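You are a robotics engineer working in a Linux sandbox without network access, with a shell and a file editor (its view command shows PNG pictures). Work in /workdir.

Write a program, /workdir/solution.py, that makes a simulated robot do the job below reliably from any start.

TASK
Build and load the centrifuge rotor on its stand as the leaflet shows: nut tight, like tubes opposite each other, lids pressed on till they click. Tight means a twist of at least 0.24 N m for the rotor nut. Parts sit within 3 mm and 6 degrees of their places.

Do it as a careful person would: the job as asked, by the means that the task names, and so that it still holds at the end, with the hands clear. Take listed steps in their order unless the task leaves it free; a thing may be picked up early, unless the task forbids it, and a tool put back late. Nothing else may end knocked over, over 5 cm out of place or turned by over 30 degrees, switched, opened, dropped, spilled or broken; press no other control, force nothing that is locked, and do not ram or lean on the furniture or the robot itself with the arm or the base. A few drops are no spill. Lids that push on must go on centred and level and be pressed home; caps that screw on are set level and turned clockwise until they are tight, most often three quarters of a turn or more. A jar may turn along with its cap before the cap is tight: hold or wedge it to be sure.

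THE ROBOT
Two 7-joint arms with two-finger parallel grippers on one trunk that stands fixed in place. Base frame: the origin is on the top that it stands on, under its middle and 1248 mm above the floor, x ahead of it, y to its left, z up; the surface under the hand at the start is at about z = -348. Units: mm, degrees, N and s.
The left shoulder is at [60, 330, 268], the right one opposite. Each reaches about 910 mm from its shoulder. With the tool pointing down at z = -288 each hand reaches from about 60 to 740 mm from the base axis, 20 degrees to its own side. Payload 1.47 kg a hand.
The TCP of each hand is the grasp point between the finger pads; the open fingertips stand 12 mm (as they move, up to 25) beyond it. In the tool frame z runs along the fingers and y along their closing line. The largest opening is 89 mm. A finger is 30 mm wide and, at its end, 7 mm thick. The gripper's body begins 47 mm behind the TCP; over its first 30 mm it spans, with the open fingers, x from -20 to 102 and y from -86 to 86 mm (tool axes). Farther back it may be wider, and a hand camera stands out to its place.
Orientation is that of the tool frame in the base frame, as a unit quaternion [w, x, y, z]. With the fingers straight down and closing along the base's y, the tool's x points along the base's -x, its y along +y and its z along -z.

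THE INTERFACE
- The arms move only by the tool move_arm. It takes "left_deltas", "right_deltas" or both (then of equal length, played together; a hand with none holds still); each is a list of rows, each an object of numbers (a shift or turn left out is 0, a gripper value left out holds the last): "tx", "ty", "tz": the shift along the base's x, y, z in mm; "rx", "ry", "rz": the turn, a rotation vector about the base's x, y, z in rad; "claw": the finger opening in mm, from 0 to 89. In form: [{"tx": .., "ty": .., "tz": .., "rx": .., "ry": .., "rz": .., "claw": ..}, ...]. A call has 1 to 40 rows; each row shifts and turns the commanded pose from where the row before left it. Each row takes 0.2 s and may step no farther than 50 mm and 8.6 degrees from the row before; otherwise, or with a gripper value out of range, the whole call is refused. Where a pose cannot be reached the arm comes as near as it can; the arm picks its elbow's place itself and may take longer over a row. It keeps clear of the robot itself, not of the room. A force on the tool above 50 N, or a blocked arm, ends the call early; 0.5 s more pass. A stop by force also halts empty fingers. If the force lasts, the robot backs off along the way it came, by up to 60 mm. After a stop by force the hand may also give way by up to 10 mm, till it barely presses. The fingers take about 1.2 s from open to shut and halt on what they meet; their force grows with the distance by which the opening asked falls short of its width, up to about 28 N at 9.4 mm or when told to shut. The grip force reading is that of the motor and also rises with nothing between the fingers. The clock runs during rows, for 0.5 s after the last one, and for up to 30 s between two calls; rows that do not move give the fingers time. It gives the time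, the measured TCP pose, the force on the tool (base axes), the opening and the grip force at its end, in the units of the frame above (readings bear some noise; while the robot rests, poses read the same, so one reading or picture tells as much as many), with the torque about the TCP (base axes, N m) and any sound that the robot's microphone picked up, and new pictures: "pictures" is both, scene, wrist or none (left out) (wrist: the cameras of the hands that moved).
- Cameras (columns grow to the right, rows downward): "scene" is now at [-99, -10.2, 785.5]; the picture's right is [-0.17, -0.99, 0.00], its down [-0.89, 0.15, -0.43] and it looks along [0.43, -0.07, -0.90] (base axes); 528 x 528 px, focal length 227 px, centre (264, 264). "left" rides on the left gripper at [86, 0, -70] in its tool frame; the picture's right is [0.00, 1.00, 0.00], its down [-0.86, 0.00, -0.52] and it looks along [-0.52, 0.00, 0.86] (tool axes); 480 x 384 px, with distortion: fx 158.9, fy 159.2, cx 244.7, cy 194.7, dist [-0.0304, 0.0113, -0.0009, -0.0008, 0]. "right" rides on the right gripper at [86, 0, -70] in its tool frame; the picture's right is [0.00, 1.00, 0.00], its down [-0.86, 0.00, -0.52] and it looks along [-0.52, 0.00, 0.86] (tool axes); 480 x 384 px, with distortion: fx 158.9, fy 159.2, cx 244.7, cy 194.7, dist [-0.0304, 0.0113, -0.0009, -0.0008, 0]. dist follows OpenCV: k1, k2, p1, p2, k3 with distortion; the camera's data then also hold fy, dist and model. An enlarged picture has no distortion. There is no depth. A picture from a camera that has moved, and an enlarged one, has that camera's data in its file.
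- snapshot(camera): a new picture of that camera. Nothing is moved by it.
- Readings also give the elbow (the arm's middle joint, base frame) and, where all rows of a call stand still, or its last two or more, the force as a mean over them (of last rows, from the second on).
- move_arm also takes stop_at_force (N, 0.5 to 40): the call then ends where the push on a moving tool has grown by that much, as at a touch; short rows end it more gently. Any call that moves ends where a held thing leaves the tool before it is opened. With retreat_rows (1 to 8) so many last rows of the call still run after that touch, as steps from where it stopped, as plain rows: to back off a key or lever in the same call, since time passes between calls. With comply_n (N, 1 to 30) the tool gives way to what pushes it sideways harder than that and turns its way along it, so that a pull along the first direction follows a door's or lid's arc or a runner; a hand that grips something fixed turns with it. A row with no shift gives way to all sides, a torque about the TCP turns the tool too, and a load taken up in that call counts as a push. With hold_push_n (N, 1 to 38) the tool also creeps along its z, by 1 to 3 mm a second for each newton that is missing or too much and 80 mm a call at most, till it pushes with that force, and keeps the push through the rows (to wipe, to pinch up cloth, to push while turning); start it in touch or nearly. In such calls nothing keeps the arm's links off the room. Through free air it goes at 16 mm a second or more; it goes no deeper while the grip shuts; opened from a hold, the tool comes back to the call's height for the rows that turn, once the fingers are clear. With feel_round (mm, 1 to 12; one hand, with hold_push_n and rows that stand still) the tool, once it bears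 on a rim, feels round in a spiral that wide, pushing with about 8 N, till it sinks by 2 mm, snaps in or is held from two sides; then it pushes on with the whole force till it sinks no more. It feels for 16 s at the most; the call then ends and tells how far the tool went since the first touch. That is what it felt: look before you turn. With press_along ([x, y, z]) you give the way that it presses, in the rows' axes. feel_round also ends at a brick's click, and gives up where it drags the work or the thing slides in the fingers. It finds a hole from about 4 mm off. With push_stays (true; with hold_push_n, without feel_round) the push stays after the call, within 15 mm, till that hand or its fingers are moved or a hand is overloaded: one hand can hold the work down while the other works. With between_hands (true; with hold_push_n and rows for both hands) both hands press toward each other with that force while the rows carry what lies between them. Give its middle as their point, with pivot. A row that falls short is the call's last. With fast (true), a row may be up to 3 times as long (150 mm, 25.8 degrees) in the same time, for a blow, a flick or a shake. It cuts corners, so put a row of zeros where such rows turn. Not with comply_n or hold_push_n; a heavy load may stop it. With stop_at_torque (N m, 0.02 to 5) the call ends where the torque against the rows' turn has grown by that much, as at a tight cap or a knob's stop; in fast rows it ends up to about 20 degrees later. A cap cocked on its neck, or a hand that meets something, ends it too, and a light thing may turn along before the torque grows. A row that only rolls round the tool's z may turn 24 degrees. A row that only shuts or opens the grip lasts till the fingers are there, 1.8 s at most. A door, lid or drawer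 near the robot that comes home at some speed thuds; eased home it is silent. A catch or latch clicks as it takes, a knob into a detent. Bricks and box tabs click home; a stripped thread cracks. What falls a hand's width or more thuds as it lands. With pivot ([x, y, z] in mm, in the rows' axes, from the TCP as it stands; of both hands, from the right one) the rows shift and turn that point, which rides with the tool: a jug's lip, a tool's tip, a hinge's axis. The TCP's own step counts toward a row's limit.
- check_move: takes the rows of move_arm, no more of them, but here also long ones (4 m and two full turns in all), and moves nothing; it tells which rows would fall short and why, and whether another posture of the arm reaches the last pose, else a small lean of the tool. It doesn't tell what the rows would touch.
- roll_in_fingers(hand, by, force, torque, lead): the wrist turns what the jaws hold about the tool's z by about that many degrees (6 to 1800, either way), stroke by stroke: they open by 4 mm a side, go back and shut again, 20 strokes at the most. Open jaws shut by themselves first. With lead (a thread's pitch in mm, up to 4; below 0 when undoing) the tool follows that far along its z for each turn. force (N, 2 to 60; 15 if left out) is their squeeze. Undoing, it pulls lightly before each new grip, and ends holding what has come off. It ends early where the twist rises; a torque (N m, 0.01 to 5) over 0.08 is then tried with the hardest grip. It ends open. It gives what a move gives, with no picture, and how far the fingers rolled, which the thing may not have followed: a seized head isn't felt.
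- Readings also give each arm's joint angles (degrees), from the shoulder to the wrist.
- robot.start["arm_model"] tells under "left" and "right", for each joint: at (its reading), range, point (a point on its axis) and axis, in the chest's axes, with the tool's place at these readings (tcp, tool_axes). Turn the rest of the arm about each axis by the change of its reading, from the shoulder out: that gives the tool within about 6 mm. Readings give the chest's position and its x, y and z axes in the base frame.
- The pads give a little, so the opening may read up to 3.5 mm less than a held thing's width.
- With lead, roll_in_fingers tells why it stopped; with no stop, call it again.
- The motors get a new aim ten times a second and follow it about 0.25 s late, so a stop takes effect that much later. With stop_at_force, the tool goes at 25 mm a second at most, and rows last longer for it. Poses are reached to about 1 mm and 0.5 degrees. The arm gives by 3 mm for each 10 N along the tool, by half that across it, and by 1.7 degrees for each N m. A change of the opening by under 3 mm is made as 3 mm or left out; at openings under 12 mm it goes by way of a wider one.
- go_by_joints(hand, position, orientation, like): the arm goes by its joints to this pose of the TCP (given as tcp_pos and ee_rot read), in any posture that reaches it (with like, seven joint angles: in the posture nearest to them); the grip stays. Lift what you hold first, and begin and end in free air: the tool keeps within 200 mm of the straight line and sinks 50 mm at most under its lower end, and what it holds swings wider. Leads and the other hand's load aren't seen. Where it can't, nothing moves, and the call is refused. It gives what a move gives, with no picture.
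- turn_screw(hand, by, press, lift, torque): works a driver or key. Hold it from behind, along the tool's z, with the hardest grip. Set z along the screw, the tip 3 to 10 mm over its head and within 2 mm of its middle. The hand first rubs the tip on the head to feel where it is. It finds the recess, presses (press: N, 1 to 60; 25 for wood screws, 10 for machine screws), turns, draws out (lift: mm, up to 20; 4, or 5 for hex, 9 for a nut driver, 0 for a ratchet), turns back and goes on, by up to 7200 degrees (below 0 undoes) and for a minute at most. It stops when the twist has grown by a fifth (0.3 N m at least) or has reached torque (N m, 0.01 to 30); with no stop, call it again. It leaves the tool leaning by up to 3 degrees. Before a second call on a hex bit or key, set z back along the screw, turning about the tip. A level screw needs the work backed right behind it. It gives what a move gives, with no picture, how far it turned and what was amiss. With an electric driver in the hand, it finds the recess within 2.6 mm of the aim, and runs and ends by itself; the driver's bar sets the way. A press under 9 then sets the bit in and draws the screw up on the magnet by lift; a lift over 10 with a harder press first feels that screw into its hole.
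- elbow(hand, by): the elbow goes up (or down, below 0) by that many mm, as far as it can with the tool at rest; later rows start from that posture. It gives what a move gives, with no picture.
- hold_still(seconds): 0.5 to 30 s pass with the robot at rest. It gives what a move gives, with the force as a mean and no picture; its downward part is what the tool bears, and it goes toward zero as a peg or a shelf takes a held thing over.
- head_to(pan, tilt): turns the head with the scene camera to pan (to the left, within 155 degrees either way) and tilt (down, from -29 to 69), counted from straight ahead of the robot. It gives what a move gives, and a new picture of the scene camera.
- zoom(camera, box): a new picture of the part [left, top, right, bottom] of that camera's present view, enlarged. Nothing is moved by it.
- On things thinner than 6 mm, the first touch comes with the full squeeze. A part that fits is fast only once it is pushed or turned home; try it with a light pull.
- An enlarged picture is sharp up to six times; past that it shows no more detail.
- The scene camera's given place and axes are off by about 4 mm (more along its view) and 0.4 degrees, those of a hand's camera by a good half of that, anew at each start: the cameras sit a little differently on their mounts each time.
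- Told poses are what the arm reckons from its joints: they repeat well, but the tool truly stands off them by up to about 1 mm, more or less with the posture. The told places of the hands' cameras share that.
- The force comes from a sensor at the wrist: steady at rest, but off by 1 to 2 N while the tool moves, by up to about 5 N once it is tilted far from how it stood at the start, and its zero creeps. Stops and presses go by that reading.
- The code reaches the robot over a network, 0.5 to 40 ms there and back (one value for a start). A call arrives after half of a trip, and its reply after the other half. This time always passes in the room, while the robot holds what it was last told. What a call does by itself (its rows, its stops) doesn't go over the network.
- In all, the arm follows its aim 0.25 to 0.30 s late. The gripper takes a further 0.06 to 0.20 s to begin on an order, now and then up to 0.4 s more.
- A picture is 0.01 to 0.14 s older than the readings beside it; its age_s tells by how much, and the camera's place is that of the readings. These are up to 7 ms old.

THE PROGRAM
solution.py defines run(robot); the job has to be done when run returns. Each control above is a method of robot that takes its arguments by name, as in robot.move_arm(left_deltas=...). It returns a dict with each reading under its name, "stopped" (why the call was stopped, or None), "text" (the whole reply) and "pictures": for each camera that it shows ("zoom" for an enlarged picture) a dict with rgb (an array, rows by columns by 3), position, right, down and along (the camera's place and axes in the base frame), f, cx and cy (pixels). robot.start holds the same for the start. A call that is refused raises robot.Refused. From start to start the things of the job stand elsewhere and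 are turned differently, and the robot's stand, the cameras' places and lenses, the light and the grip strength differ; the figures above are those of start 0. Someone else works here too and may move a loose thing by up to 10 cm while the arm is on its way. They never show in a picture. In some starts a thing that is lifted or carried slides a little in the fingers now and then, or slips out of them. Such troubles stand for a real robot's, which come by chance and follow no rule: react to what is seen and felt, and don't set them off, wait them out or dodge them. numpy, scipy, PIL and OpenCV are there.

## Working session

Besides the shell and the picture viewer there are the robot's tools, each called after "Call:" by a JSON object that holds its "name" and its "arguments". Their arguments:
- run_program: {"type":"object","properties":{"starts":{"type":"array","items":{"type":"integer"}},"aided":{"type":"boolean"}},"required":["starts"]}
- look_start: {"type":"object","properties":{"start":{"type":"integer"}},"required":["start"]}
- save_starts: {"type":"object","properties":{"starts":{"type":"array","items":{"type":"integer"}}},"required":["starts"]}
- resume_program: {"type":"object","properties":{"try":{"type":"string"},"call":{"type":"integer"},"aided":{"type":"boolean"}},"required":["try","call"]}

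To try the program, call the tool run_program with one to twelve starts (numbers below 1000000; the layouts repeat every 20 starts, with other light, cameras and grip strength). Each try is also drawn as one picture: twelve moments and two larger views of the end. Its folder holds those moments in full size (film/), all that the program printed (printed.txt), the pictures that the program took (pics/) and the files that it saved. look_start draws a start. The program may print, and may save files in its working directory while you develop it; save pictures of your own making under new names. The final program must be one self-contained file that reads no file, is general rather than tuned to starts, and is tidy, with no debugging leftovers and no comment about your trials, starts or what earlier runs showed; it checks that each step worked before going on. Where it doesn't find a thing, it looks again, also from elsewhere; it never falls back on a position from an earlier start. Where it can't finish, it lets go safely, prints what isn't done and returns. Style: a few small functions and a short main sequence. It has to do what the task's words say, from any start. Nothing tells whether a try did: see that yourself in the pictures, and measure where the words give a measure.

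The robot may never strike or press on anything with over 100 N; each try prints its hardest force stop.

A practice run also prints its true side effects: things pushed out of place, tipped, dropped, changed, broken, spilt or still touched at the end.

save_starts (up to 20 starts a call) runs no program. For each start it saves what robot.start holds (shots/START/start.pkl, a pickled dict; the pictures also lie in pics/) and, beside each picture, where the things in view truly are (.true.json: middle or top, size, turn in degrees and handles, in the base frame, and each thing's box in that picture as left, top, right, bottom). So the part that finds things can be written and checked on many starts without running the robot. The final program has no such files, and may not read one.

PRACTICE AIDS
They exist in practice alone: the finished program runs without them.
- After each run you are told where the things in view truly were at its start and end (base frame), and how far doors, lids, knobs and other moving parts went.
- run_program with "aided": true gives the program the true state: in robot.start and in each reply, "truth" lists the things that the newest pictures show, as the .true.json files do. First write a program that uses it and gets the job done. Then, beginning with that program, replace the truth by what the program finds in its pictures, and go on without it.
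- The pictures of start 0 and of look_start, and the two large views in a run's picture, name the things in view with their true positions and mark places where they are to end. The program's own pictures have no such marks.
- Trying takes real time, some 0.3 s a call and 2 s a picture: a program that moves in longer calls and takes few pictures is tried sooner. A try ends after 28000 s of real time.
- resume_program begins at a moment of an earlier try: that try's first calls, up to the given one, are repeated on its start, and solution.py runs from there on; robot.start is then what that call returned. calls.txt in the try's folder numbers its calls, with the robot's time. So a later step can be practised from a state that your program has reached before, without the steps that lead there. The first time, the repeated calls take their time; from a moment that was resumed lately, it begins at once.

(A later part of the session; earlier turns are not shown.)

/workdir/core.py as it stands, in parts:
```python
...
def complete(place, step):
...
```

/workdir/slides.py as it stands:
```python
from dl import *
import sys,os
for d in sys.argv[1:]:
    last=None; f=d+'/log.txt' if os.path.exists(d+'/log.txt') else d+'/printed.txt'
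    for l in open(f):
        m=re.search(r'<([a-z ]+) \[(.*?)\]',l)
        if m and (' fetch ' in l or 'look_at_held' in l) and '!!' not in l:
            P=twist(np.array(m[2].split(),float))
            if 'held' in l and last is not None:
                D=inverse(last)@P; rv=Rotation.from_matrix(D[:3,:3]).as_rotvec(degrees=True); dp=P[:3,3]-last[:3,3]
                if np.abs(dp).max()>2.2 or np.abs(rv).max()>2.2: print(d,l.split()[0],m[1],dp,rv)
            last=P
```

Call:
{"name": "run_program", "arguments": {"starts": [1,4,5,6,7,8,10,11,12,13,15,19], "aided": true}}

```text
start 1: the program crashed; ended at 56 s after 55 calls; force stops 0; side effects: none; picture: runs/015_start1/film.png
truly, at the start (base frame, mm): rotor stand middle [186.0, -1.0, 64.0], turned -83.0 degrees; rotor yoke middle [257.0, 210.0, 14.0], turned -90.0 degrees; wide bore adapter middle [237.0, -336.0, 48.0], turned -176.0 degrees; wide culture tube middle [217.0, -488.0, 58.0], turned 121.0 degrees; rotor bucket middle [111.0, 225.0, 44.0], turned -119.0 degrees; slim bore adapter middle [122.0, -228.0, 48.0], turned 61.0 degrees; slim culture tube middle [274.0, -405.0, 65.0], turned -90.0 degrees; rotor bucket middle [370.0, 365.0, 44.0], turned 170.0 degrees; wide bore adapter middle [365.0, -329.0, 48.0], turned 27.0 degrees; wide culture tube middle [297.0, -492.0, 58.0], turned 29.0 degrees; rotor bucket middle [247.0, 407.0, 44.0], turned 5.0 degrees; slim bore adapter middle [457.0, -285.0, 48.0], turned -53.0 degrees; slim culture tube middle [386.0, -405.0, 65.0], turned -90.0 degrees; rotor nut middle [349.0, 480.0, 10.0], turned -111.0 degrees; bucket lid middle [138.0, -149.0, 27.0], turned -75.0 degrees; bucket lid middle [208.0, -243.0, 27.0], turned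 111.0 degrees
truly, at the end (base frame, mm): rotor stand middle [273.0, -5.0, 64.0], turned -84.0 degrees; rotor yoke middle [257.0, 210.0, 14.0], turned -90.0 degrees; wide bore adapter middle [237.0, -336.0, 48.0], turned -176.0 degrees; wide culture tube middle [217.0, -488.0, 58.0], turned 121.0 degrees; rotor bucket middle [111.0, 225.0, 44.0], turned -119.0 degrees; slim bore adapter middle [122.0, -228.0, 48.0], turned 61.0 degrees; slim culture tube middle [274.0, -405.0, 65.0], turned -90.0 degrees; rotor bucket middle [370.0, 365.0, 44.0], turned 170.0 degrees; wide bore adapter middle [365.0, -329.0, 48.0], turned 27.0 degrees; wide culture tube middle [297.0, -492.0, 58.0], turned 29.0 degrees; rotor bucket middle [247.0, 407.0, 44.0], turned 5.0 degrees; slim bore adapter middle [457.0, -285.0, 48.0], turned -53.0 degrees; slim culture tube middle [386.0, -405.0, 65.0], turned -90.0 degrees; rotor nut middle [349.0, 480.0, 10.0], turned -111.0 degrees; bucket lid middle [138.0, -149.0, 27.0], turned -75.0 degrees; bucket lid middle [208.0, -243.0, 27.0], turned 111.0 degrees
CRASH Setback("the left hand camera doesn't see the stand well")
calls 55 real 68 cpu 7

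start 4: the program crashed; ended at 823 s after 517 calls; force stops 0; side effects: sr tube3 is still touched; picture: runs/015_start4/film.png
truly, at the start (base frame, mm): rotor stand middle [381.0, 48.0, -284.0], turned 89.0 degrees; rotor yoke middle [388.0, -161.0, -334.0], turned 90.0 degrees; rotor bucket middle [558.0, -171.0, -304.0], turned -95.0 degrees; wide bore adapter middle [418.0, 542.0, -300.0], turned -20.0 degrees; wide culture tube middle [532.0, 285.0, -290.0], turned 177.0 degrees; rotor bucket middle [569.0, -361.0, -304.0], turned 177.0 degrees; slim bore adapter middle [530.0, 435.0, -300.0], turned 8.0 degrees; slim culture tube middle [376.0, 452.0, -283.0], turned 96.0 degrees; wide bore adapter middle [436.0, 209.0, -300.0], turned -3.0 degrees; wide culture tube middle [329.0, 343.0, -290.0], turned 121.0 degrees; rotor bucket middle [334.0, -416.0, -304.0], turned -170.0 degrees; slim culture tube middle [264.0, 439.0, -283.0], turned 96.0 degrees; rotor nut middle [354.0, -289.0, -338.0], turned 130.0 degrees; bucket lid middle [322.0, 212.0, -321.0], turned -53.0 degrees; bucket lid middle [562.0, -40.0, -321.0], turned 27.0 degrees; bucket lid middle [301.0, 540.0, -321.0], turned 110.0 degrees
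truly, at the end (base frame, mm): rotor stand middle [381.0, 48.0, -284.0], turned 89.0 degrees; rotor yoke middle [381.0, 49.0, -250.0], turned 89.0 degrees; rotor bucket middle [454.0, 46.0, -274.0], turned -1.0 degrees; wide bore adapter middle [381.0, -23.0, -266.0], turned -111.0 degrees; wide culture tube middle [532.0, 285.0, -290.0], turned 177.0 degrees; rotor bucket middle [310.0, 50.0, -274.0], turned 179.0 degrees; slim bore adapter middle [454.0, 46.0, -266.0], turned 8.0 degrees; slim culture tube middle [454.0, 47.0, -249.0], turned 95.0 degrees; rotor bucket middle [381.0, -24.0, -274.0], turned 89.0 degrees; wide bore adapter middle [383.0, 120.0, -266.0], turned 87.0 degrees; wide culture tube middle [329.0, 343.0, -290.0], turned 121.0 degrees; rotor bucket middle [383.0, 120.0, -274.0], turned -91.0 degrees; slim bore adapter middle [310.0, 50.0, -266.0], turned -114.0 degrees; slim culture tube middle [310.0, 85.0, -112.0], turned -85.0 degrees; rotor nut middle [381.0, 48.0, -226.0], turned 112.0 degrees; bucket lid middle [322.0, 212.0, -321.0], turned -53.0 degrees
failed 11 the slim tube is not seen in the hand
CRASH Setback('the slim tube is not seen in the hand')
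calls 516 real 1052 cpu 57

start 5: the program crashed; ended at 815 s after 524 calls; force stops 0; side effects: sr tube3 is still touched; picture: runs/015_start5/film.png
truly, at the start (base frame, mm): rotor stand middle [384.0, 34.0, -284.0], turned 90.0 degrees; rotor yoke middle [385.0, -160.0, -334.0], turned 86.0 degrees; rotor bucket middle [447.0, -427.0, -304.0], turned -41.0 degrees; wide bore adapter middle [485.0, 541.0, -300.0], turned 176.0 degrees; wide culture tube middle [294.0, 524.0, -290.0], turned -24.0 degrees; rotor bucket middle [211.0, -230.0, -304.0], turned 3.0 degrees; slim bore adapter middle [585.0, 428.0, -300.0], turned 129.0 degrees; slim culture tube middle [376.0, 455.0, -283.0], turned 90.0 degrees; rotor bucket middle [272.0, -445.0, -304.0], turned -18.0 degrees; wide bore adapter middle [356.0, 237.0, -300.0], turned -84.0 degrees; wide culture tube middle [566.0, 538.0, -290.0], turned -126.0 degrees; rotor bucket middle [319.0, -329.0, -304.0], turned -95.0 degrees; slim bore adapter middle [485.0, 365.0, -300.0], turned -5.0 degrees; slim culture tube middle [264.0, 455.0, -283.0], turned 90.0 degrees; rotor nut middle [529.0, -185.0, -338.0], turned -112.0 degrees; bucket lid middle [600.0, -79.0, -321.0], turned -86.0 degrees
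truly, at the end (base frame, mm): rotor stand middle [384.0, 34.0, -284.0], turned 90.0 degrees; rotor yoke middle [385.0, 34.0, -250.0], turned 90.0 degrees; rotor bucket middle [313.0, 34.0, -274.0], turned 1.0 degrees; wide bore adapter middle [386.0, -38.0, -266.0], turned 87.0 degrees; wide culture tube middle [294.0, 524.0, -290.0], turned -24.0 degrees; rotor bucket middle [385.0, -38.0, -274.0], turned -90.0 degrees; slim bore adapter middle [313.0, 34.0, -266.0], turned -47.0 degrees; slim culture tube middle [456.0, 34.0, -249.0], turned 89.0 degrees; rotor bucket middle [383.0, 106.0, -274.0], turned 91.0 degrees; wide bore adapter middle [383.0, 106.0, -266.0], turned 7.0 degrees; wide culture tube middle [566.0, 538.0, -290.0], turned -126.0 degrees; rotor bucket middle [457.0, 34.0, -274.0], turned 0.0 degrees; slim bore adapter middle [456.0, 34.0, -266.0], turned -4.0 degrees; slim culture tube middle [313.0, 70.0, -111.0], turned -91.0 degrees; rotor nut middle [384.0, 34.0, -226.0], turned -129.0 degrees; bucket lid middle [600.0, -79.0, -321.0], turned -86.0 degrees
failed 11 the slim tube is not seen in the hand
CRASH Setback('the slim tube is not seen in the hand')
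calls 524 real 1042 cpu 56

start 6: the program crashed; ended at 561 s after 320 calls; force stops 0; side effects: sr bucket3 is still touched; picture: runs/015_start6/film.png
truly, at the start (base frame, mm): rotor stand middle [514.0, 63.0, -284.0], turned 91.0 degrees; rotor yoke middle [382.0, -134.0, -334.0], turned 92.0 degrees; rotor bucket middle [607.0, -95.0, -304.0], turned 83.0 degrees; wide culture tube middle [480.0, 358.0, -290.0], turned 138.0 degrees; rotor bucket middle [388.0, -384.0, -304.0], turned 163.0 degrees; slim bore adapter middle [633.0, 408.0, -300.0], turned -170.0 degrees; slim culture tube middle [376.0, 455.0, -283.0], turned 90.0 degrees; rotor bucket middle [521.0, -309.0, -304.0], turned 119.0 degrees; wide bore adapter middle [244.0, 382.0, -300.0], turned -71.0 degrees; wide culture tube middle [507.0, 465.0, -290.0], turned 127.0 degrees; slim bore adapter middle [360.0, 162.0, -300.0], turned 48.0 degrees; rotor nut middle [553.0, -410.0, -338.0], turned -136.0 degrees; bucket lid middle [460.0, 266.0, -321.0], turned 165.0 degrees; bucket lid middle [669.0, 177.0, -321.0], turned -14.0 degrees; bucket lid middle [357.0, 249.0, -321.0], turned 103.0 degrees
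truly, at the end (base frame, mm): rotor stand middle [514.0, 63.0, -284.0], turned 91.0 degrees; rotor yoke middle [514.0, 63.0, -250.0], turned 91.0 degrees; rotor bucket middle [587.0, 65.0, -274.0], turned -179.0 degrees; wide culture tube middle [480.0, 358.0, -290.0], turned 138.0 degrees; rotor bucket middle [514.0, 135.0, -274.0], turned 91.0 degrees; slim bore adapter middle [633.0, 408.0, -300.0], turned -170.0 degrees; slim culture tube middle [376.0, 455.0, -283.0], turned 90.0 degrees; rotor bucket middle [442.0, 62.0, -274.0], turned -179.0 degrees; wide bore adapter middle [244.0, 382.0, -300.0], turned -71.0 degrees; wide culture tube middle [507.0, 465.0, -290.0], turned 127.0 degrees; rotor bucket middle [529.0, -366.0, -78.0], turned -179.0 degrees; slim bore adapter middle [360.0, 162.0, -300.0], turned 48.0 degrees; rotor nut middle [514.0, 63.0, -226.0], turned -154.0 degrees; bucket lid middle [460.0, 266.0, -321.0], turned 165.0 degrees; bucket lid middle [669.0, 177.0, -321.0], turned -14.0 degrees; bucket lid middle [357.0, 249.0, -321.0], turned 103.0 degrees
failed 5 the right arm finds no way to [ 540.  -33. -218.]
CRASH Setback('the right arm finds no way to [ 540.  -33. -218.]')
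calls 318 real 726 cpu 43

start 7: the program ran to its end; ended at 1028 s after 700 calls; force stops 0; side effects: none; picture: runs/015_start7/film.png
truly, at the start (base frame, mm): rotor stand middle [486.0, -35.0, -284.0], turned -92.0 degrees; rotor yoke middle [392.0, -280.0, -334.0], turned 90.0 degrees; rotor bucket middle [634.0, -292.0, -304.0], turned 58.0 degrees; wide bore adapter middle [354.0, 288.0, -300.0], turned -107.0 degrees; wide culture tube middle [419.0, 446.0, -290.0], turned 50.0 degrees; rotor bucket middle [547.0, -447.0, -304.0], turned -127.0 degrees; slim bore adapter middle [533.0, 308.0, -300.0], turned -126.0 degrees; slim culture tube middle [369.0, 396.0, -283.0], turned 99.0 degrees; rotor bucket middle [369.0, -430.0, -304.0], turned 45.0 degrees; wide bore adapter middle [342.0, 199.0, -300.0], turned 0.0 degrees; wide culture tube middle [617.0, 118.0, -290.0], turned -121.0 degrees; rotor bucket middle [269.0, -516.0, -304.0], turned -170.0 degrees; slim bore adapter middle [267.0, 298.0, -300.0], turned 54.0 degrees; slim culture tube middle [258.0, 378.0, -283.0], turned 99.0 degrees; rotor nut middle [556.0, -307.0, -338.0], turned 10.0 degrees; bucket lid middle [328.0, -90.0, -321.0], turned -62.0 degrees
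truly, at the end (base frame, mm): rotor stand middle [483.0, -38.0, -284.0], turned -93.0 degrees; rotor yoke middle [483.0, -38.0, -250.0], turned 86.0 degrees; rotor bucket middle [487.0, 34.0, -274.0], turned 86.0 degrees; wide bore adapter middle [354.0, 288.0, -300.0], turned -107.0 degrees; wide culture tube middle [419.0, 446.0, -290.0], turned 50.0 degrees; rotor bucket middle [479.0, -110.0, -274.0], turned -94.0 degrees; slim bore adapter middle [487.0, 34.0, -266.0], turned -38.0 degrees; slim culture tube middle [487.0, 34.0, -250.0], turned -176.0 degrees; rotor bucket middle [460.0, -277.0, -324.0], turned 176.0 degrees; wide bore adapter middle [342.0, 201.0, -300.0], turned 0.0 degrees; wide culture tube middle [617.0, 118.0, -290.0], turned -121.0 degrees; rotor bucket middle [555.0, -43.0, -274.0], turned -4.0 degrees; slim bore adapter middle [479.0, -110.0, -266.0], turned -36.0 degrees; slim culture tube middle [478.0, -111.0, -250.0], turned 8.0 degrees; rotor nut middle [483.0, -38.0, -226.0], turned 81.0 degrees; bucket lid middle [487.0, 34.0, -209.0], turned 26.0 degrees
failed 4 the right arm was stopped on its way: stopped (right hand): the held thing left 
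failed 9 the right hand was stopped: stopped in row 5 (right hand): the held thing left t
calls 700 real 1277 cpu 90

start 8: the program crashed; ended at 219 s after 187 calls; force stops 0; side effects: sr nut is still touched; picture: runs/015_start8/film.png
truly, at the start (base frame, mm): rotor stand middle [467.0, 49.0, -284.0], turned -3.0 degrees; rotor yoke middle [392.0, -148.0, -334.0], turned 90.0 degrees; rotor bucket middle [505.0, -293.0, -304.0], turned 88.0 degrees; wide bore adapter middle [423.0, 378.0, -300.0], turned -179.0 degrees; wide culture tube middle [417.0, 320.0, -290.0], turned -99.0 degrees; rotor bucket middle [259.0, -444.0, -304.0], turned -125.0 degrees; slim bore adapter middle [515.0, 278.0, -300.0], turned 86.0 degrees; slim culture tube middle [370.0, 464.0, -283.0], turned 89.0 degrees; rotor bucket middle [415.0, -327.0, -304.0], turned -27.0 degrees; wide bore adapter middle [356.0, 542.0, -300.0], turned -140.0 degrees; wide culture tube middle [231.0, 335.0, -290.0], turned -99.0 degrees; rotor bucket middle [315.0, -330.0, -304.0], turned 171.0 degrees; slim bore adapter middle [336.0, 217.0, -300.0], turned 166.0 degrees; slim culture tube middle [258.0, 466.0, -283.0], turned 89.0 degrees; bucket lid middle [421.0, 233.0, -321.0], turned -3.0 degrees; bucket lid middle [584.0, 413.0, -321.0], turned 92.0 degrees
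truly, at the end (base frame, mm): rotor stand middle [467.0, 49.0, -284.0], turned -3.0 degrees; rotor yoke middle [467.0, 49.0, -250.0], turned 177.0 degrees; rotor bucket middle [505.0, -293.0, -304.0], turned 88.0 degrees; wide bore adapter middle [423.0, 378.0, -300.0], turned -179.0 degrees; wide culture tube middle [417.0, 320.0, -290.0], turned -99.0 degrees; rotor bucket middle [259.0, -444.0, -304.0], turned -125.0 degrees; slim bore adapter middle [515.0, 278.0, -300.0], turned 86.0 degrees; slim culture tube middle [370.0, 464.0, -283.0], turned 89.0 degrees; rotor bucket middle [415.0, -327.0, -304.0], turned -27.0 degrees; wide bore adapter middle [356.0, 542.0, -300.0], turned -140.0 degrees; wide culture tube middle [231.0, 335.0, -290.0], turned -99.0 degrees; rotor bucket middle [315.0, -330.0, -304.0], turned 171.0 degrees; slim bore adapter middle [336.0, 217.0, -300.0], turned 166.0 degrees; slim culture tube middle [258.0, 466.0, -283.0], turned 89.0 degrees; rotor nut middle [313.0, -275.0, -59.0], turned -149.0 degrees; bucket lid middle [421.0, 233.0, -321.0], turned -3.0 degrees
failed 1 the right arm finds no way to [ 483.   17. -205.]
CRASH Setback('the right arm finds no way to [ 483.   17. -205.]')
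calls 183 real 298 cpu 34

start 10: the program crashed; ended at 45 s after 45 calls; force stops 0; side effects: none; picture: runs/015_start10/film.png
truly, at the start (base frame, mm): rotor stand middle [390.0, -62.0, -284.0], turned 84.0 degrees; rotor yoke middle [393.0, -260.0, -334.0], turned 90.0 degrees; rotor bucket middle [305.0, -391.0, -304.0], turned -86.0 degrees; wide bore adapter middle [328.0, 189.0, -300.0], turned 74.0 degrees; wide culture tube middle [429.0, 292.0, -290.0], turned -158.0 degrees; rotor bucket middle [511.0, -539.0, -304.0], turned 136.0 degrees; slim bore adapter middle [417.0, 190.0, -300.0], turned 123.0 degrees; slim culture tube middle [376.0, 355.0, -283.0], turned 90.0 degrees; rotor bucket middle [437.0, -414.0, -304.0], turned 171.0 degrees; wide bore adapter middle [420.0, 115.0, -300.0], turned -147.0 degrees; wide culture tube middle [254.0, 277.0, -290.0], turned 93.0 degrees; slim bore adapter middle [366.0, 287.0, -300.0], turned -76.0 degrees; slim culture tube middle [264.0, 355.0, -283.0], turned 90.0 degrees; rotor nut middle [572.0, -323.0, -338.0], turned -54.0 degrees; bucket lid middle [565.0, 217.0, -321.0], turned -33.0 degrees; bucket lid middle [630.0, 8.0, -321.0], turned 2.0 degrees
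truly, at the end (base frame, mm): rotor stand middle [444.0, -69.0, -284.0], turned 84.0 degrees; rotor yoke middle [393.0, -260.0, -334.0], turned 90.0 degrees; rotor bucket middle [305.0, -391.0, -304.0], turned -86.0 degrees; wide bore adapter middle [328.0, 189.0, -300.0], turned 74.0 degrees; wide culture tube middle [429.0, 292.0, -290.0], turned -158.0 degrees; rotor bucket middle [511.0, -539.0, -304.0], turned 136.0 degrees; slim bore adapter middle [417.0, 190.0, -300.0], turned 123.0 degrees; slim culture tube middle [376.0, 355.0, -283.0], turned 90.0 degrees; rotor bucket middle [437.0, -414.0, -304.0], turned 171.0 degrees; wide bore adapter middle [420.0, 115.0, -300.0], turned -147.0 degrees; wide culture tube middle [254.0, 277.0, -290.0], turned 93.0 degrees; rotor bucket middle [199.0, -495.0, -304.0], turned 71.0 degrees; slim bore adapter middle [366.0, 287.0, -300.0], turned -76.0 degrees; slim culture tube middle [264.0, 355.0, -283.0], turned 90.0 degrees; rotor nut middle [572.0, -323.0, -338.0], turned -54.0 degrees; bucket lid middle [565.0, 217.0, -321.0], turned -33.0 degrees
CRASH Setback("the left hand camera doesn't see the stand well")
calls 45 real 49 cpu 3

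start 11: the program ran to its end; ended at 1231 s after 838 calls; force stops 0; side effects: none; picture: runs/015_start11/film.png
truly, at the start (base frame, mm): rotor stand middle [389.0, -61.0, -284.0], turned 87.0 degrees; rotor yoke middle [391.0, -270.0, -334.0], turned 98.0 degrees; rotor bucket middle [599.0, -268.0, -304.0], turned -58.0 degrees; wide bore adapter middle [641.0, 367.0, -300.0], turned -117.0 degrees; wide culture tube middle [362.0, 428.0, -290.0], turned -133.0 degrees; rotor bucket middle [413.0, -433.0, -304.0], turned 120.0 degrees; slim bore adapter middle [438.0, 175.0, -300.0], turned -153.0 degrees; slim culture tube middle [376.0, 355.0, -283.0], turned 90.0 degrees; rotor bucket middle [248.0, -440.0, -304.0], turned 96.0 degrees; wide bore adapter middle [278.0, 432.0, -300.0], turned 143.0 degrees; wide culture tube middle [336.0, 123.0, -290.0], turned 177.0 degrees; rotor bucket middle [203.0, -332.0, -304.0], turned 76.0 degrees; slim bore adapter middle [575.0, 292.0, -300.0], turned -47.0 degrees; slim culture tube middle [264.0, 355.0, -283.0], turned 90.0 degrees; rotor nut middle [555.0, -515.0, -338.0], turned 155.0 degrees; bucket lid middle [552.0, -52.0, -321.0], turned -148.0 degrees
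truly, at the end (base frame, mm): rotor stand middle [389.0, -61.0, -284.0], turned 87.0 degrees; rotor yoke middle [389.0, -61.0, -250.0], turned 177.0 degrees; rotor bucket middle [392.0, 10.0, -274.0], turned -93.0 degrees; wide bore adapter middle [317.0, -59.0, -266.0], turned 59.0 degrees; wide culture tube middle [461.0, -64.0, -251.0], turned -136.0 degrees; rotor bucket middle [387.0, -134.0, -274.0], turned 87.0 degrees; slim bore adapter middle [391.0, 10.0, -266.0], turned -64.0 degrees; slim culture tube middle [391.0, 10.0, -250.0], turned 177.0 degrees; rotor bucket middle [317.0, -59.0, -274.0], turned 178.0 degrees; wide bore adapter middle [461.0, -65.0, -266.0], turned 140.0 degrees; wide culture tube middle [316.0, -59.0, -252.0], turned 14.0 degrees; rotor bucket middle [461.0, -65.0, -274.0], turned 177.0 degrees; slim bore adapter middle [386.0, -133.0, -266.0], turned -141.0 degrees; slim culture tube middle [262.0, 355.0, -283.0], turned 88.0 degrees; rotor nut middle [389.0, -61.0, -226.0], turned -142.0 degrees; bucket lid middle [387.0, -134.0, -209.0], turned 119.0 degrees
failed 11 the left hand was stopped: stopped in row 6 (left hand): the held thing left the
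calls 837 real 1515 cpu 77

start 12: the program ran to its end; ended at 1072 s after 727 calls; force stops 0; side effects: none; picture: runs/015_start12/film.png
truly, at the start (base frame, mm): rotor stand middle [387.0, 11.0, -284.0], turned 99.0 degrees; rotor yoke middle [551.0, -215.0, -334.0], turned 77.0 degrees; rotor bucket middle [431.0, -373.0, -304.0], turned -90.0 degrees; wide bore adapter middle [591.0, 212.0, -300.0], turned 162.0 degrees; wide culture tube middle [324.0, 346.0, -290.0], turned -107.0 degrees; rotor bucket middle [320.0, -312.0, -304.0], turned -74.0 degrees; slim bore adapter middle [420.0, 241.0, -300.0], turned -15.0 degrees; slim culture tube middle [371.0, 425.0, -283.0], turned 83.0 degrees; rotor bucket middle [371.0, -459.0, -304.0], turned 19.0 degrees; wide bore adapter middle [599.0, 358.0, -300.0], turned -93.0 degrees; wide culture tube middle [326.0, 280.0, -290.0], turned 152.0 degrees; rotor bucket middle [219.0, -317.0, -304.0], turned 133.0 degrees; slim bore adapter middle [306.0, 539.0, -300.0], turned -109.0 degrees; slim culture tube middle [260.0, 440.0, -283.0], turned 83.0 degrees; rotor nut middle [387.0, -174.0, -338.0], turned 130.0 degrees; bucket lid middle [582.0, 140.0, -321.0], turned 175.0 degrees
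truly, at the end (base frame, mm): rotor stand middle [387.0, 11.0, -284.0], turned 99.0 degrees; rotor yoke middle [387.0, 11.0, -250.0], turned 99.0 degrees; rotor bucket middle [459.0, 19.0, -274.0], turned 8.0 degrees; wide bore adapter middle [375.0, 82.0, -266.0], turned -100.0 degrees; wide culture tube middle [399.0, -60.0, -252.0], turned 171.0 degrees; rotor bucket middle [317.0, -1.0, -274.0], turned 8.0 degrees; slim bore adapter middle [459.0, 19.0, -266.0], turned 1.0 degrees; slim culture tube middle [459.0, 18.0, -250.0], turned 91.0 degrees; rotor bucket middle [375.0, 82.0, -274.0], turned 99.0 degrees; wide bore adapter middle [399.0, -60.0, -266.0], turned -173.0 degrees; wide culture tube middle [375.0, 82.0, -252.0], turned -109.0 degrees; rotor bucket middle [399.0, -61.0, -274.0], turned 99.0 degrees; slim bore adapter middle [317.0, -1.0, -266.0], turned 81.0 degrees; slim culture tube middle [317.0, 0.0, -250.0], turned -90.0 degrees; rotor nut middle [387.0, 11.0, -226.0], turned 118.0 degrees; bucket lid middle [375.0, 82.0, -209.0], turned -86.0 degrees
calls 726 real 1346 cpu 68

start 13: the program crashed; ended at 1097 s after 744 calls; force stops 0; side effects: sr lid2 is still touched; picture: runs/015_start13/film.png
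truly, at the start (base frame, mm): rotor stand middle [398.0, -57.0, -284.0], turned 92.0 degrees; rotor yoke middle [393.0, -260.0, -334.0], turned 90.0 degrees; rotor bucket middle [254.0, -417.0, -304.0], turned -32.0 degrees; wide bore adapter middle [316.0, 290.0, -300.0], turned 63.0 degrees; wide culture tube middle [456.0, 335.0, -290.0], turned -174.0 degrees; rotor bucket middle [588.0, -73.0, -304.0], turned 170.0 degrees; slim bore adapter middle [589.0, 13.0, -300.0], turned 108.0 degrees; slim culture tube middle [375.0, 372.0, -283.0], turned 92.0 degrees; rotor bucket middle [500.0, -530.0, -304.0], turned 97.0 degrees; wide bore adapter middle [590.0, 128.0, -300.0], turned -130.0 degrees; wide culture tube middle [546.0, 404.0, -290.0], turned 37.0 degrees; rotor bucket middle [347.0, -455.0, -304.0], turned 157.0 degrees; slim bore adapter middle [357.0, 440.0, -300.0], turned 167.0 degrees; slim culture tube middle [263.0, 368.0, -283.0], turned 92.0 degrees; rotor nut middle [596.0, -212.0, -338.0], turned -166.0 degrees; bucket lid middle [474.0, 81.0, -321.0], turned 83.0 degrees
truly, at the end (base frame, mm): rotor stand middle [398.0, -57.0, -284.0], turned 92.0 degrees; rotor yoke middle [398.0, -58.0, -250.0], turned 93.0 degrees; rotor bucket middle [366.0, -129.0, -204.0], turned 93.0 degrees; wide bore adapter middle [367.0, -129.0, -196.0], turned -26.0 degrees; wide culture tube middle [395.0, 15.0, -251.0], turned -83.0 degrees; rotor bucket middle [327.0, -63.0, -274.0], turned -177.0 degrees; slim bore adapter middle [469.0, -55.0, -266.0], turned 109.0 degrees; slim culture tube middle [469.0, -54.0, -249.0], turned 94.0 degrees; rotor bucket middle [470.0, -55.0, -274.0], turned -177.0 degrees; wide bore adapter middle [395.0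, 14.0, -266.0], turned -40.0 degrees; wide culture tube middle [367.0, -129.0, -182.0], turned -53.0 degrees; rotor bucket middle [395.0, 14.0, -274.0], turned 93.0 degrees; slim bore adapter middle [327.0, -64.0, -266.0], turned -11.0 degrees; slim culture tube middle [326.0, -63.0, -250.0], turned -86.0 degrees; rotor nut middle [398.0, -57.0, -226.0], turned 179.0 degrees; bucket lid middle [470.0, -55.0, -209.0], turned 80.0 degrees
failed 17 the right hand doesn't reach [ 366. -130. -120.]
CRASH Setback("the right hand doesn't reach [ 366. -130. -120.]")
calls 744 real 1452 cpu 69

start 15: the program ran to its end; ended at 821 s after 652 calls; force stops 0; side effects: none; picture: runs/015_start15/film.png
truly, at the start (base frame, mm): rotor stand middle [382.0, 31.0, -284.0], turned 94.0 degrees; rotor yoke middle [384.0, -174.0, -334.0], turned 178.0 degrees; rotor bucket middle [603.0, -339.0, -304.0], turned 115.0 degrees; wide bore adapter middle [366.0, 218.0, -300.0], turned 124.0 degrees; wide culture tube middle [433.0, 175.0, -290.0], turned -144.0 degrees; rotor bucket middle [669.0, -128.0, -304.0], turned 74.0 degrees; slim bore adapter middle [621.0, 442.0, -300.0], turned -177.0 degrees; slim culture tube middle [367.0, 444.0, -283.0], turned 93.0 degrees; rotor bucket middle [248.0, -366.0, -304.0], turned 16.0 degrees; wide bore adapter middle [201.0, 539.0, -300.0], turned -49.0 degrees; wide culture tube middle [638.0, 347.0, -290.0], turned -56.0 degrees; slim bore adapter middle [549.0, 451.0, -300.0], turned 26.0 degrees; slim culture tube middle [255.0, 439.0, -283.0], turned 93.0 degrees; rotor nut middle [441.0, -412.0, -338.0], turned 150.0 degrees; bucket lid middle [373.0, 323.0, -321.0], turned -41.0 degrees; bucket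 lid middle [540.0, 168.0, -321.0], turned -30.0 degrees
truly, at the end (base frame, mm): rotor stand middle [382.0, 31.0, -284.0], turned 94.0 degrees; rotor yoke middle [382.0, 31.0, -249.0], turned -176.0 degrees; rotor bucket middle [454.0, 37.0, -274.0], turned -176.0 degrees; wide bore adapter middle [389.0, -41.0, -268.0], turned 37.0 degrees; wide culture tube middle [389.0, -42.0, -253.0], turned 130.0 degrees; rotor bucket middle [310.0, 26.0, -273.0], turned -176.0 degrees; slim bore adapter middle [682.0, 367.0, -328.0], turned -132.0 degrees; slim culture tube middle [455.0, 35.0, -250.0], turned 97.0 degrees; rotor bucket middle [388.0, -41.0, -276.0], turned -86.0 degrees; wide bore adapter middle [201.0, 539.0, -300.0], turned -49.0 degrees; wide culture tube middle [623.0, 290.0, -332.0], turned -25.0 degrees; rotor bucket middle [443.0, -478.0, -324.0], turned -80.0 degrees; slim bore adapter middle [454.0, 36.0, -266.0], turned 30.0 degrees; slim culture tube middle [255.0, 439.0, -283.0], turned 93.0 degrees; rotor nut middle [455.0, -125.0, -338.0], turned -146.0 degrees; bucket lid middle [311.0, 24.0, -208.0], turned 143.0 degrees
failed 1 the right arm was stopped on its way: stopped (right hand): the held thing left 
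failed 4 the right arm was stopped on its way: stopped (right hand): the held thing left 
failed 7 the left hand was stopped: stopped in row 8 (left hand): the held thing left the
calls 649 real 1025 cpu 66

start 19: the program crashed; ended at 230 s after 184 calls; force stops 0; side effects: sr nut is still touched; picture: runs/015_start19/film.png
truly, at the start (base frame, mm): rotor stand middle [520.0, 108.0, -284.0], turned -4.0 degrees; rotor yoke middle [601.0, -125.0, -334.0], turned 85.0 degrees; rotor bucket middle [406.0, -89.0, -304.0], turned -98.0 degrees; wide bore adapter middle [492.0, 379.0, -300.0], turned 6.0 degrees; wide culture tube middle [498.0, 243.0, -290.0], turned -110.0 degrees; rotor bucket middle [395.0, -181.0, -304.0], turned -61.0 degrees; slim bore adapter middle [672.0, 246.0, -300.0], turned -111.0 degrees; slim culture tube middle [430.0, 505.0, -283.0], turned 99.0 degrees; rotor bucket middle [458.0, -378.0, -304.0], turned 159.0 degrees; wide bore adapter middle [263.0, 392.0, -300.0], turned -71.0 degrees; wide culture tube middle [515.0, 589.0, -290.0], turned -48.0 degrees; rotor bucket middle [631.0, -347.0, -304.0], turned 71.0 degrees; slim bore adapter middle [561.0, 380.0, -300.0], turned -159.0 degrees; slim culture tube middle [320.0, 488.0, -283.0], turned 99.0 degrees; rotor nut middle [301.0, -214.0, -338.0], turned -160.0 degrees; bucket lid middle [511.0, 312.0, -321.0], turned 179.0 degrees
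truly, at the end (base frame, mm): rotor stand middle [520.0, 108.0, -284.0], turned -4.0 degrees; rotor yoke middle [520.0, 108.0, -250.0], turned 86.0 degrees; rotor bucket middle [406.0, -89.0, -304.0], turned -98.0 degrees; wide bore adapter middle [492.0, 379.0, -300.0], turned 6.0 degrees; wide culture tube middle [498.0, 243.0, -290.0], turned -110.0 degrees; rotor bucket middle [395.0, -181.0, -304.0], turned -61.0 degrees; slim bore adapter middle [672.0, 246.0, -300.0], turned -111.0 degrees; slim culture tube middle [430.0, 505.0, -283.0], turned 99.0 degrees; rotor bucket middle [458.0, -378.0, -304.0], turned 159.0 degrees; wide bore adapter middle [263.0, 392.0, -300.0], turned -71.0 degrees; wide culture tube middle [515.0, 589.0, -290.0], turned -48.0 degrees; rotor bucket middle [631.0, -347.0, -304.0], turned 71.0 degrees; slim bore adapter middle [561.0, 380.0, -300.0], turned -159.0 degrees; slim culture tube middle [320.0, 488.0, -283.0], turned 99.0 degrees; rotor nut middle [361.0, -214.0, -56.0], turned -158.0 degrees; bucket lid middle [511.0, 312.0, -321.0], turned 179.0 degrees
failed 1 the right arm finds no way to [ 495.   85. -207.]
CRASH Setback('the right arm finds no way to [ 495.   85. -207.]')
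calls 182 real 307 cpu 32
```

```bash
cd /workdir
for s in 7 11 15; do echo S$s; grep -E "DROP|left the tool" runs/015_start$s/log.txt | grep -v '!!' | cut -c1-170; for n in $(grep -E "left the tool" runs/015_start$s/log.txt | grep -v '!!' | sed -E 's/#([0-9]+).*/\1/'); do sed -n "$((n-2)),$((n))p" runs/015_start$s/state.txt | cut -c1-200; done; done; python3 slides.py runs/015_*; grep -h "!!" runs/015_*/log.txt | sed -E 's/#[0-9]+ //; s/\[.*//' | sort | uniq -c
```

```text
S7
#361   go_by_joints: heard: thud | stopped (right hand): the held thing left the tool; the commanded pose is now the measured one
DROP bucket [ 432.23 -169.64 -137.27    1.56    0.12  140.75]
#500   move_arm: stopped in row 5 (right hand): the held thing left the tool; the commanded pose is now the measured one
DROP wide adapter [ 342.22  198.2  -313.65    0.04   -0.11   -0.  ]
359 go_by_joints  602.9 [376.1, 499.6, 31.3] 88.7 0.0 [-0.5, 1.0, 0.2] [368.7, -430.8, -112.9] 48.1 27.7 [-0.3, -0.2, -1.7]
360 go_by_joints  604.0 [376.1, 499.6, 31.3] 88.7 0.1 [-0.5, 1.0, 0.1] [368.7, -430.7, -37.5] 48.1 28.1 [-0.5, 0.5, -2.0]
361 go_by_joints  605.6 [375.6, 500.6, 31.4] 88.7 0.0 [-0.6, 0.9, 0.0] [434.7, -169.6, -40.1] 22.3 1.1 [-3.6, 6.3, 0.1]
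498 move_arm fetch 773.1 [375.9, 500.1, 32.5] 88.7 0.2 [-0.1, 1.3, -0.4] [342.0, 198.6, -237.4] 55.7 0.1 [-0.1, -0.4, -0.1]
499 move_arm fetch 774.6 [375.9, 500.1, 32.5] 88.7 0.0 [-0.2, 1.3, -0.5] [341.9, 197.7, -237.4] 38.3 28.2 [-0.1, -0.3, -0.2]
500 move_arm fetch 775.9 [375.9, 500.1, 32.5] 88.7 0.1 [0.1, 1.1, -0.3] [342.2, 198.3, -203.0] 0.0 6.7 [0.1, -0.6, -0.5]
S11
#583   move_arm: stopped in row 6 (left hand): the held thing left the tool; the commanded pose is now the measured one
DROP slim tube [ 264.51  353.95 -291.81    0.      0.     -0.  ]
581 move_arm fetch 892.0 [264.0, 353.8, -214.7] 37.7 0.0 [0.1, -0.2, 0.0] [382.7, -500.0, 31.7] 88.8 0.0 [-0.6, 0.0, 0.1]
582 move_arm fetch 893.6 [263.7, 353.9, -214.7] 21.1 28.0 [-0.2, -0.1, 0.2] [382.7, -500.0, 31.7] 88.8 0.1 [-0.5, 0.2, 0.1]
583 move_arm fetch 895.2 [263.9, 353.9, -163.9] 0.0 20.3 [0.3, -0.4, 0.2] [382.7, -500.0, 31.7] 88.8 0.1 [-0.5, 0.1, 0.2]
S15
#186   go_by_joints: heard: thud | stopped (right hand): the held thing left the tool; the commanded pose is now the measured one
DROP nut [ 443.86 -114.37  -70.65   -0.68    1.01    1.53]
#291   go_by_joints: heard: thud | stopped (right hand): the held thing left the tool; the commanded pose is now the measured one
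DROP bucket [ 301.18 -476.54 -210.12   -0.08   -0.08   35.36]
#404   move_arm: stopped in row 8 (left hand): the held thing left the tool; the commanded pose is now the measured one
DROP slim adapter [ 618.69  442.19 -282.56   -0.06    0.22    0.  ]
184 go_by_joints  226.6 [380.2, 500.0, 30.5] 89.0 0.1 [-0.1, -0.4, 0.0] [440.3, -411.6, -37.1] 33.9 27.8 [-0.3, 0.0, -0.3]
185 go_by_joints  228.0 [379.9, 500.6, 30.6] 89.0 0.1 [0.0, -0.3, 0.0] [469.7, -268.0, -41.9] 33.9 27.7 [-0.2, 0.0, -0.3]
186 go_by_joints  229.5 [380.1, 500.2, 30.5] 89.0 0.0 [0.0, -0.3, 0.1] [444.9, -114.3, -42.0] 0.0 17.9 [-0.2, 0.1, -0.4]
289 move_arm fetch 357.9 [380.1, 500.3, 30.2] 89.0 0.1 [-0.3, -0.5, 0.0] [301.6, -475.4, -251.8] 48.0 27.7 [-0.3, 0.0, -0.1]
290 move_arm fetch 360.1 [380.1, 500.3, 30.2] 89.0 0.1 [-0.2, -0.3, 0.2] [300.7, -476.1, -181.3] 48.0 27.7 [-0.3, -0.1, -1.3]
291 go_by_joints drop 361.5 [380.1, 500.3, 30.2] 89.0 0.1 [0.0, -0.4, 0.2] [301.0, -476.0, -113.3] 12.8 1.6 [-0.2, -0.1, -0.2]
402 move_arm fetch 502.3 [620.7, 442.3, -237.8] 56.0 0.1 [0.0, -0.4, 0.1] [381.3, -499.5, 31.7] 89.0 0.1 [-0.6, 0.7, 0.1]
403 move_arm fetch 504.4 [620.7, 442.4, -237.9] 40.0 27.0 [0.1, -0.2, 0.1] [381.3, -499.5, 31.7] 89.0 0.1 [-0.7, 0.6, 0.0]
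404 move_arm fetch 506.5 [619.6, 442.1, -172.9] 8.0 1.2 [0.0, -0.4, -0.2] [381.3, -499.5, 31.7] 89.0 0.0 [-0.6, 0.7, 0.1]
runs/015_start11 #779 lid [-2.76  0.27 -0.15] [-0.03  0.29 -0.  ]
runs/015_start12 #253 bucket [ 0.17 -0.56 -0.03] [-0.05 -0.12  2.44]
runs/015_start12 #478 slim tube [ 5.96  0.27 -0.89] [ 0.74 -2.31  0.  ]
runs/015_start13 #170 yoke [ 0.13 -0.23  6.84] [-0.27  0.41 -0.17]
runs/015_start15 #265 bucket [ 2.37 -2.08  0.42] [ 0.08 -0.07 -0.05]
runs/015_start15 #346 bucket [-2.79 -1.17 -0.09] [-0.29  0.07  0.13]
runs/015_start5 #266 bucket [-1.91  0.11  0.79] [ 0.98 -0.11  4.32]
runs/015_start7 #210 yoke [-0.52  1.32  4.8 ] [ 0.15  0.1  -0.22]
runs/015_start7 #269 nut [ 1.06 -0.1   4.29] [-0.12  0.14 -0.  ]
runs/015_start7 #408 bucket [-2.82 -0.55 -0.75] [ 0.2  -0.04 -0.05]
      1 !! the bucket is not where it was
      1 !! the bucket is turned
      2 !! the left hand camera doesn't see the stand well
      1 !! the left hand was stopped: stopped in row 6 (left hand): the held thing left the tool; the commanded pose is now the measured one
      1 !! the left hand was stopped: stopped in row 8 (left hand): the held thing left the tool; the commanded pose is now the measured one
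      3 !! the right arm finds no way to 
      3 !! the right arm was stopped on its way: stopped (right hand): the held thing left the tool; the commanded pose is now the measured one
      1 !! the right hand doesn't reach 
      1 !! the right hand was stopped: stopped in row 5 (right hand): the held thing left the tool; the commanded pose is now the measured one
      2 !! the slim tube is not seen in the hand
      1 !! the yoke is not where it was
```

```bash
cd /workdir && grep -A25 "step 17 " runs/015_start13/log.txt | cut -c1-220 | grep -v "^ "; sed -n '722,744p' runs/015_start13/state.txt | awk '{print $1,$2,$3,$4,$13,$14,$15,$16,$17,$18,$19,$20}'; for s in 6 8 19; do grep -B7 "finds no way" runs/015_start$s/log.txt | head -8 | cut -c1-200; done
```

```text
== step 17 lid at call 706
#725 fetch ( [lid]) -> right <lid [ -0.24   0.    50.04 127.38 127.02  -0.18] r0.00> w50.4 q[ 54.  66.   1. 104.  -5.  11. -31.]
#732 look_at_held (right) -> None <lid [ -2.31  -1.27  50.44 127.37 127.01   0.17] r0.00>
#733 look_at_built ( right [bucket] (4 4 0.70)) -> <bucket [ 400.03 -128.85 -318.13   -0.     -0.    -87.44] r0.74> nominal [ 399.18 -127.96 -318.37   -0.     -0.    -87.61]
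#737   move_arm: heard: snap
#737 lower (right [lid] [ 400.03 -128.85 -236.13   -0.     -0.    -88.35]) -> -3.02 F[-1.  -0.7 -1.6] T[ 6. -9.  0.]
#744 !! the right hand doesn't reach [ 366. -130. -120.]
Traceback (most recent call last):
722 move_arm fetch 1070.8 [343.5, 85.6, -265.2] 66.8 0.1 [-0.4, -0.6, 0.1]
723 move_arm fetch 1072.8 [345.3, 86.0, -298.2] 66.8 0.0 [-0.8, 0.2, 0.5]
724 move_arm fetch 1074.3 [344.9, 85.6, -298.0] 50.4 27.1 [-0.8, -0.5, 0.1]
725 move_arm fetch 1076.5 [344.5, 85.1, -228.0] 50.4 26.2 [-0.6, 0.0, -0.2]
726 go_by_joints 1077.7 [382.1, 85.1, -159.4] 50.4 26.8 [-0.7, -0.4, -0.6] 
727 go_by_joints 1078.7 [382.1, 84.6, -98.3] 50.4 27.0 [-0.5, -0.3, 0.2] 
728 go_by_joints 1079.8 [382.1, 85.1, -36.9] 50.4 26.9 [-0.7, -0.4, -0.2] 
729 go_by_joints 1081.5 [382.2, -130.0, -37.9] 50.4 26.8 [-0.7, -0.1, -0.4] 
730 go_by_joints 1082.6 [382.0, -129.2, -119.5] 50.4 27.1 [-0.5, -0.5, -0.5] 
731 move_arm 1083.6 [382.1, -128.9, -120.1] 50.4 26.8 [-1.0, -0.7, 0.0] 
732 zoom look_at_held None        
733 zoom look_at_built None        
734 move_arm lower 1085.0 [402.2, -129.9, -119.3] 50.4 26.6 [-0.8, -0.2, -0.4]
735 move_arm lower 1087.6 [401.8, -130.3, -168.2] 50.4 27.0 [-0.5, -0.2, 0.0]
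736 move_arm lower 1088.5 [402.4, -130.2, -175.3] 50.4 26.9 [-0.4, -0.1, -0.2]
737 move_arm lower 1089.9 [401.4, -130.1, -185.7] 50.4 27.1 [-1.0, -0.7, -1.6]
738 go_by_joints 1091.0 [382.1, -130.5, -159.2] 50.4 26.6 [-0.4, 0.0, -2.3] 
739 go_by_joints 1092.8 [382.1, -129.2, -98.9] 50.4 27.0 [-0.7, -0.4, -2.5] 
740 go_by_joints 1093.8 [382.1, -130.0, -37.8] 50.4 27.1 [-0.9, -0.4, -2.4] 
741 go_by_joints 1094.7 [382.1, -129.7, -37.7] 50.4 26.7 [-0.3, -0.4, -2.8] 
742 go_by_joints 1095.8 [382.1, -129.2, -116.4] 50.4 27.3 [-0.8, -1.0, 7.5] 
743 move_arm 1096.6 [382.1, -129.4, -116.3] 50.4 27.0 [-0.2, -2.3, 14.3] 
744 move_arm 1097.4 [382.1, -129.4, -116.6] 50.4 26.9 [-0.5, -1.8, 21.5] 
#287 look_at_built ( right [yoke] (4 4 0.70)) -> <yoke [ 513.16   62.4  -265.08   -0.     -0.      1.01] r0.59> nominal [ 513.3    62.77 -264.5    -0.     -0.      0.93]
#291 lower (right [bucket] [ 511.9   133.88 -319.08    0.     -0.     91.01]) -> 0.91 F[0.2 0.7 0.4] T[ 3. -7. -3.]
#295 look_at_built ( right [bucket] (4 4 6)) -> <bucket [ 513.51  133.98 -318.41    0.     -0.     90.98] r0.68> nominal [ 512.51  134.28 -317.97    0.     -0.     90.63]
== step 5 bucket at call 295
#314 fetch ( [bucket]) -> right <bucket [  34.99    0.     93.95   61.63 -148.89  -10.49] r0.00> w47.5 q[-15.  58.  18. 153.  68. -25. -85.]
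#318 refused go_by_joints it found no way there; nothing moved
#318 refused go_by_joints it found no way there; nothing moved
#318 !! the right arm finds no way to [ 540.  -33. -218.]
#161 look_at_built ( right [yoke] (4 4 6)) -> <yoke [ 466.45   48.29 -264.3    -0.     -0.     87.96] r0.56> nominal [ 466.46   48.97 -263.77   -0.     -0.     87.77]
== step 1 nut at call 161
#179 fetch ( [nut]) -> right <nut [   6.      0.     30.09 -170.75  -45.21   14.72] r0.00> w34.0 q[  51.   67.   -7.  134.  139.   15. -123.]
#183 refused go_by_joints it found no way there; nothing moved
#183 refused go_by_joints it found no way there; nothing moved
#183 refused go_by_joints it found no way there; nothing moved
#183 refused go_by_joints it found no way there; nothing moved
#183 !! the right arm finds no way to [ 483.   17. -205.]
#152 look_at_built ( right [stand] (4 4 0.70)) -> <stand [ 521.75  107.2  -347.67    0.     -0.     85.54] r0.70> nominal [ 521.71  107.48 -347.73    0.     -0.     85.54]
#156 lower (right [yoke] [ 521.75  107.2  -263.67    0.     -0.     85.54]) -> -0.56 F[-0.6 -0.3 -2.3] T[ 6.  4. -1.]
#160 look_at_built ( right [yoke] (4 4 6)) -> <yoke [ 521.54  106.97 -264.22    0.     -0.     85.6 ] r0.59> nominal [ 521.71  107.48 -263.73    0.     -0.     85.54]
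== step 1 nut at call 160
#179 fetch ( [nut]) -> right <nut [   0.      0.     28.72 -166.18   68.88   -0.  ] r0.00> w33.6 q[ 52.  75. -27. 136. -45. -38. 127.]
#180 refused go_by_joints it found no way there; nothing moved
#182 refused go_by_joints it found no way there; nothing moved
#182 !! the right arm finds no way to [ 495.   85. -207.]
```

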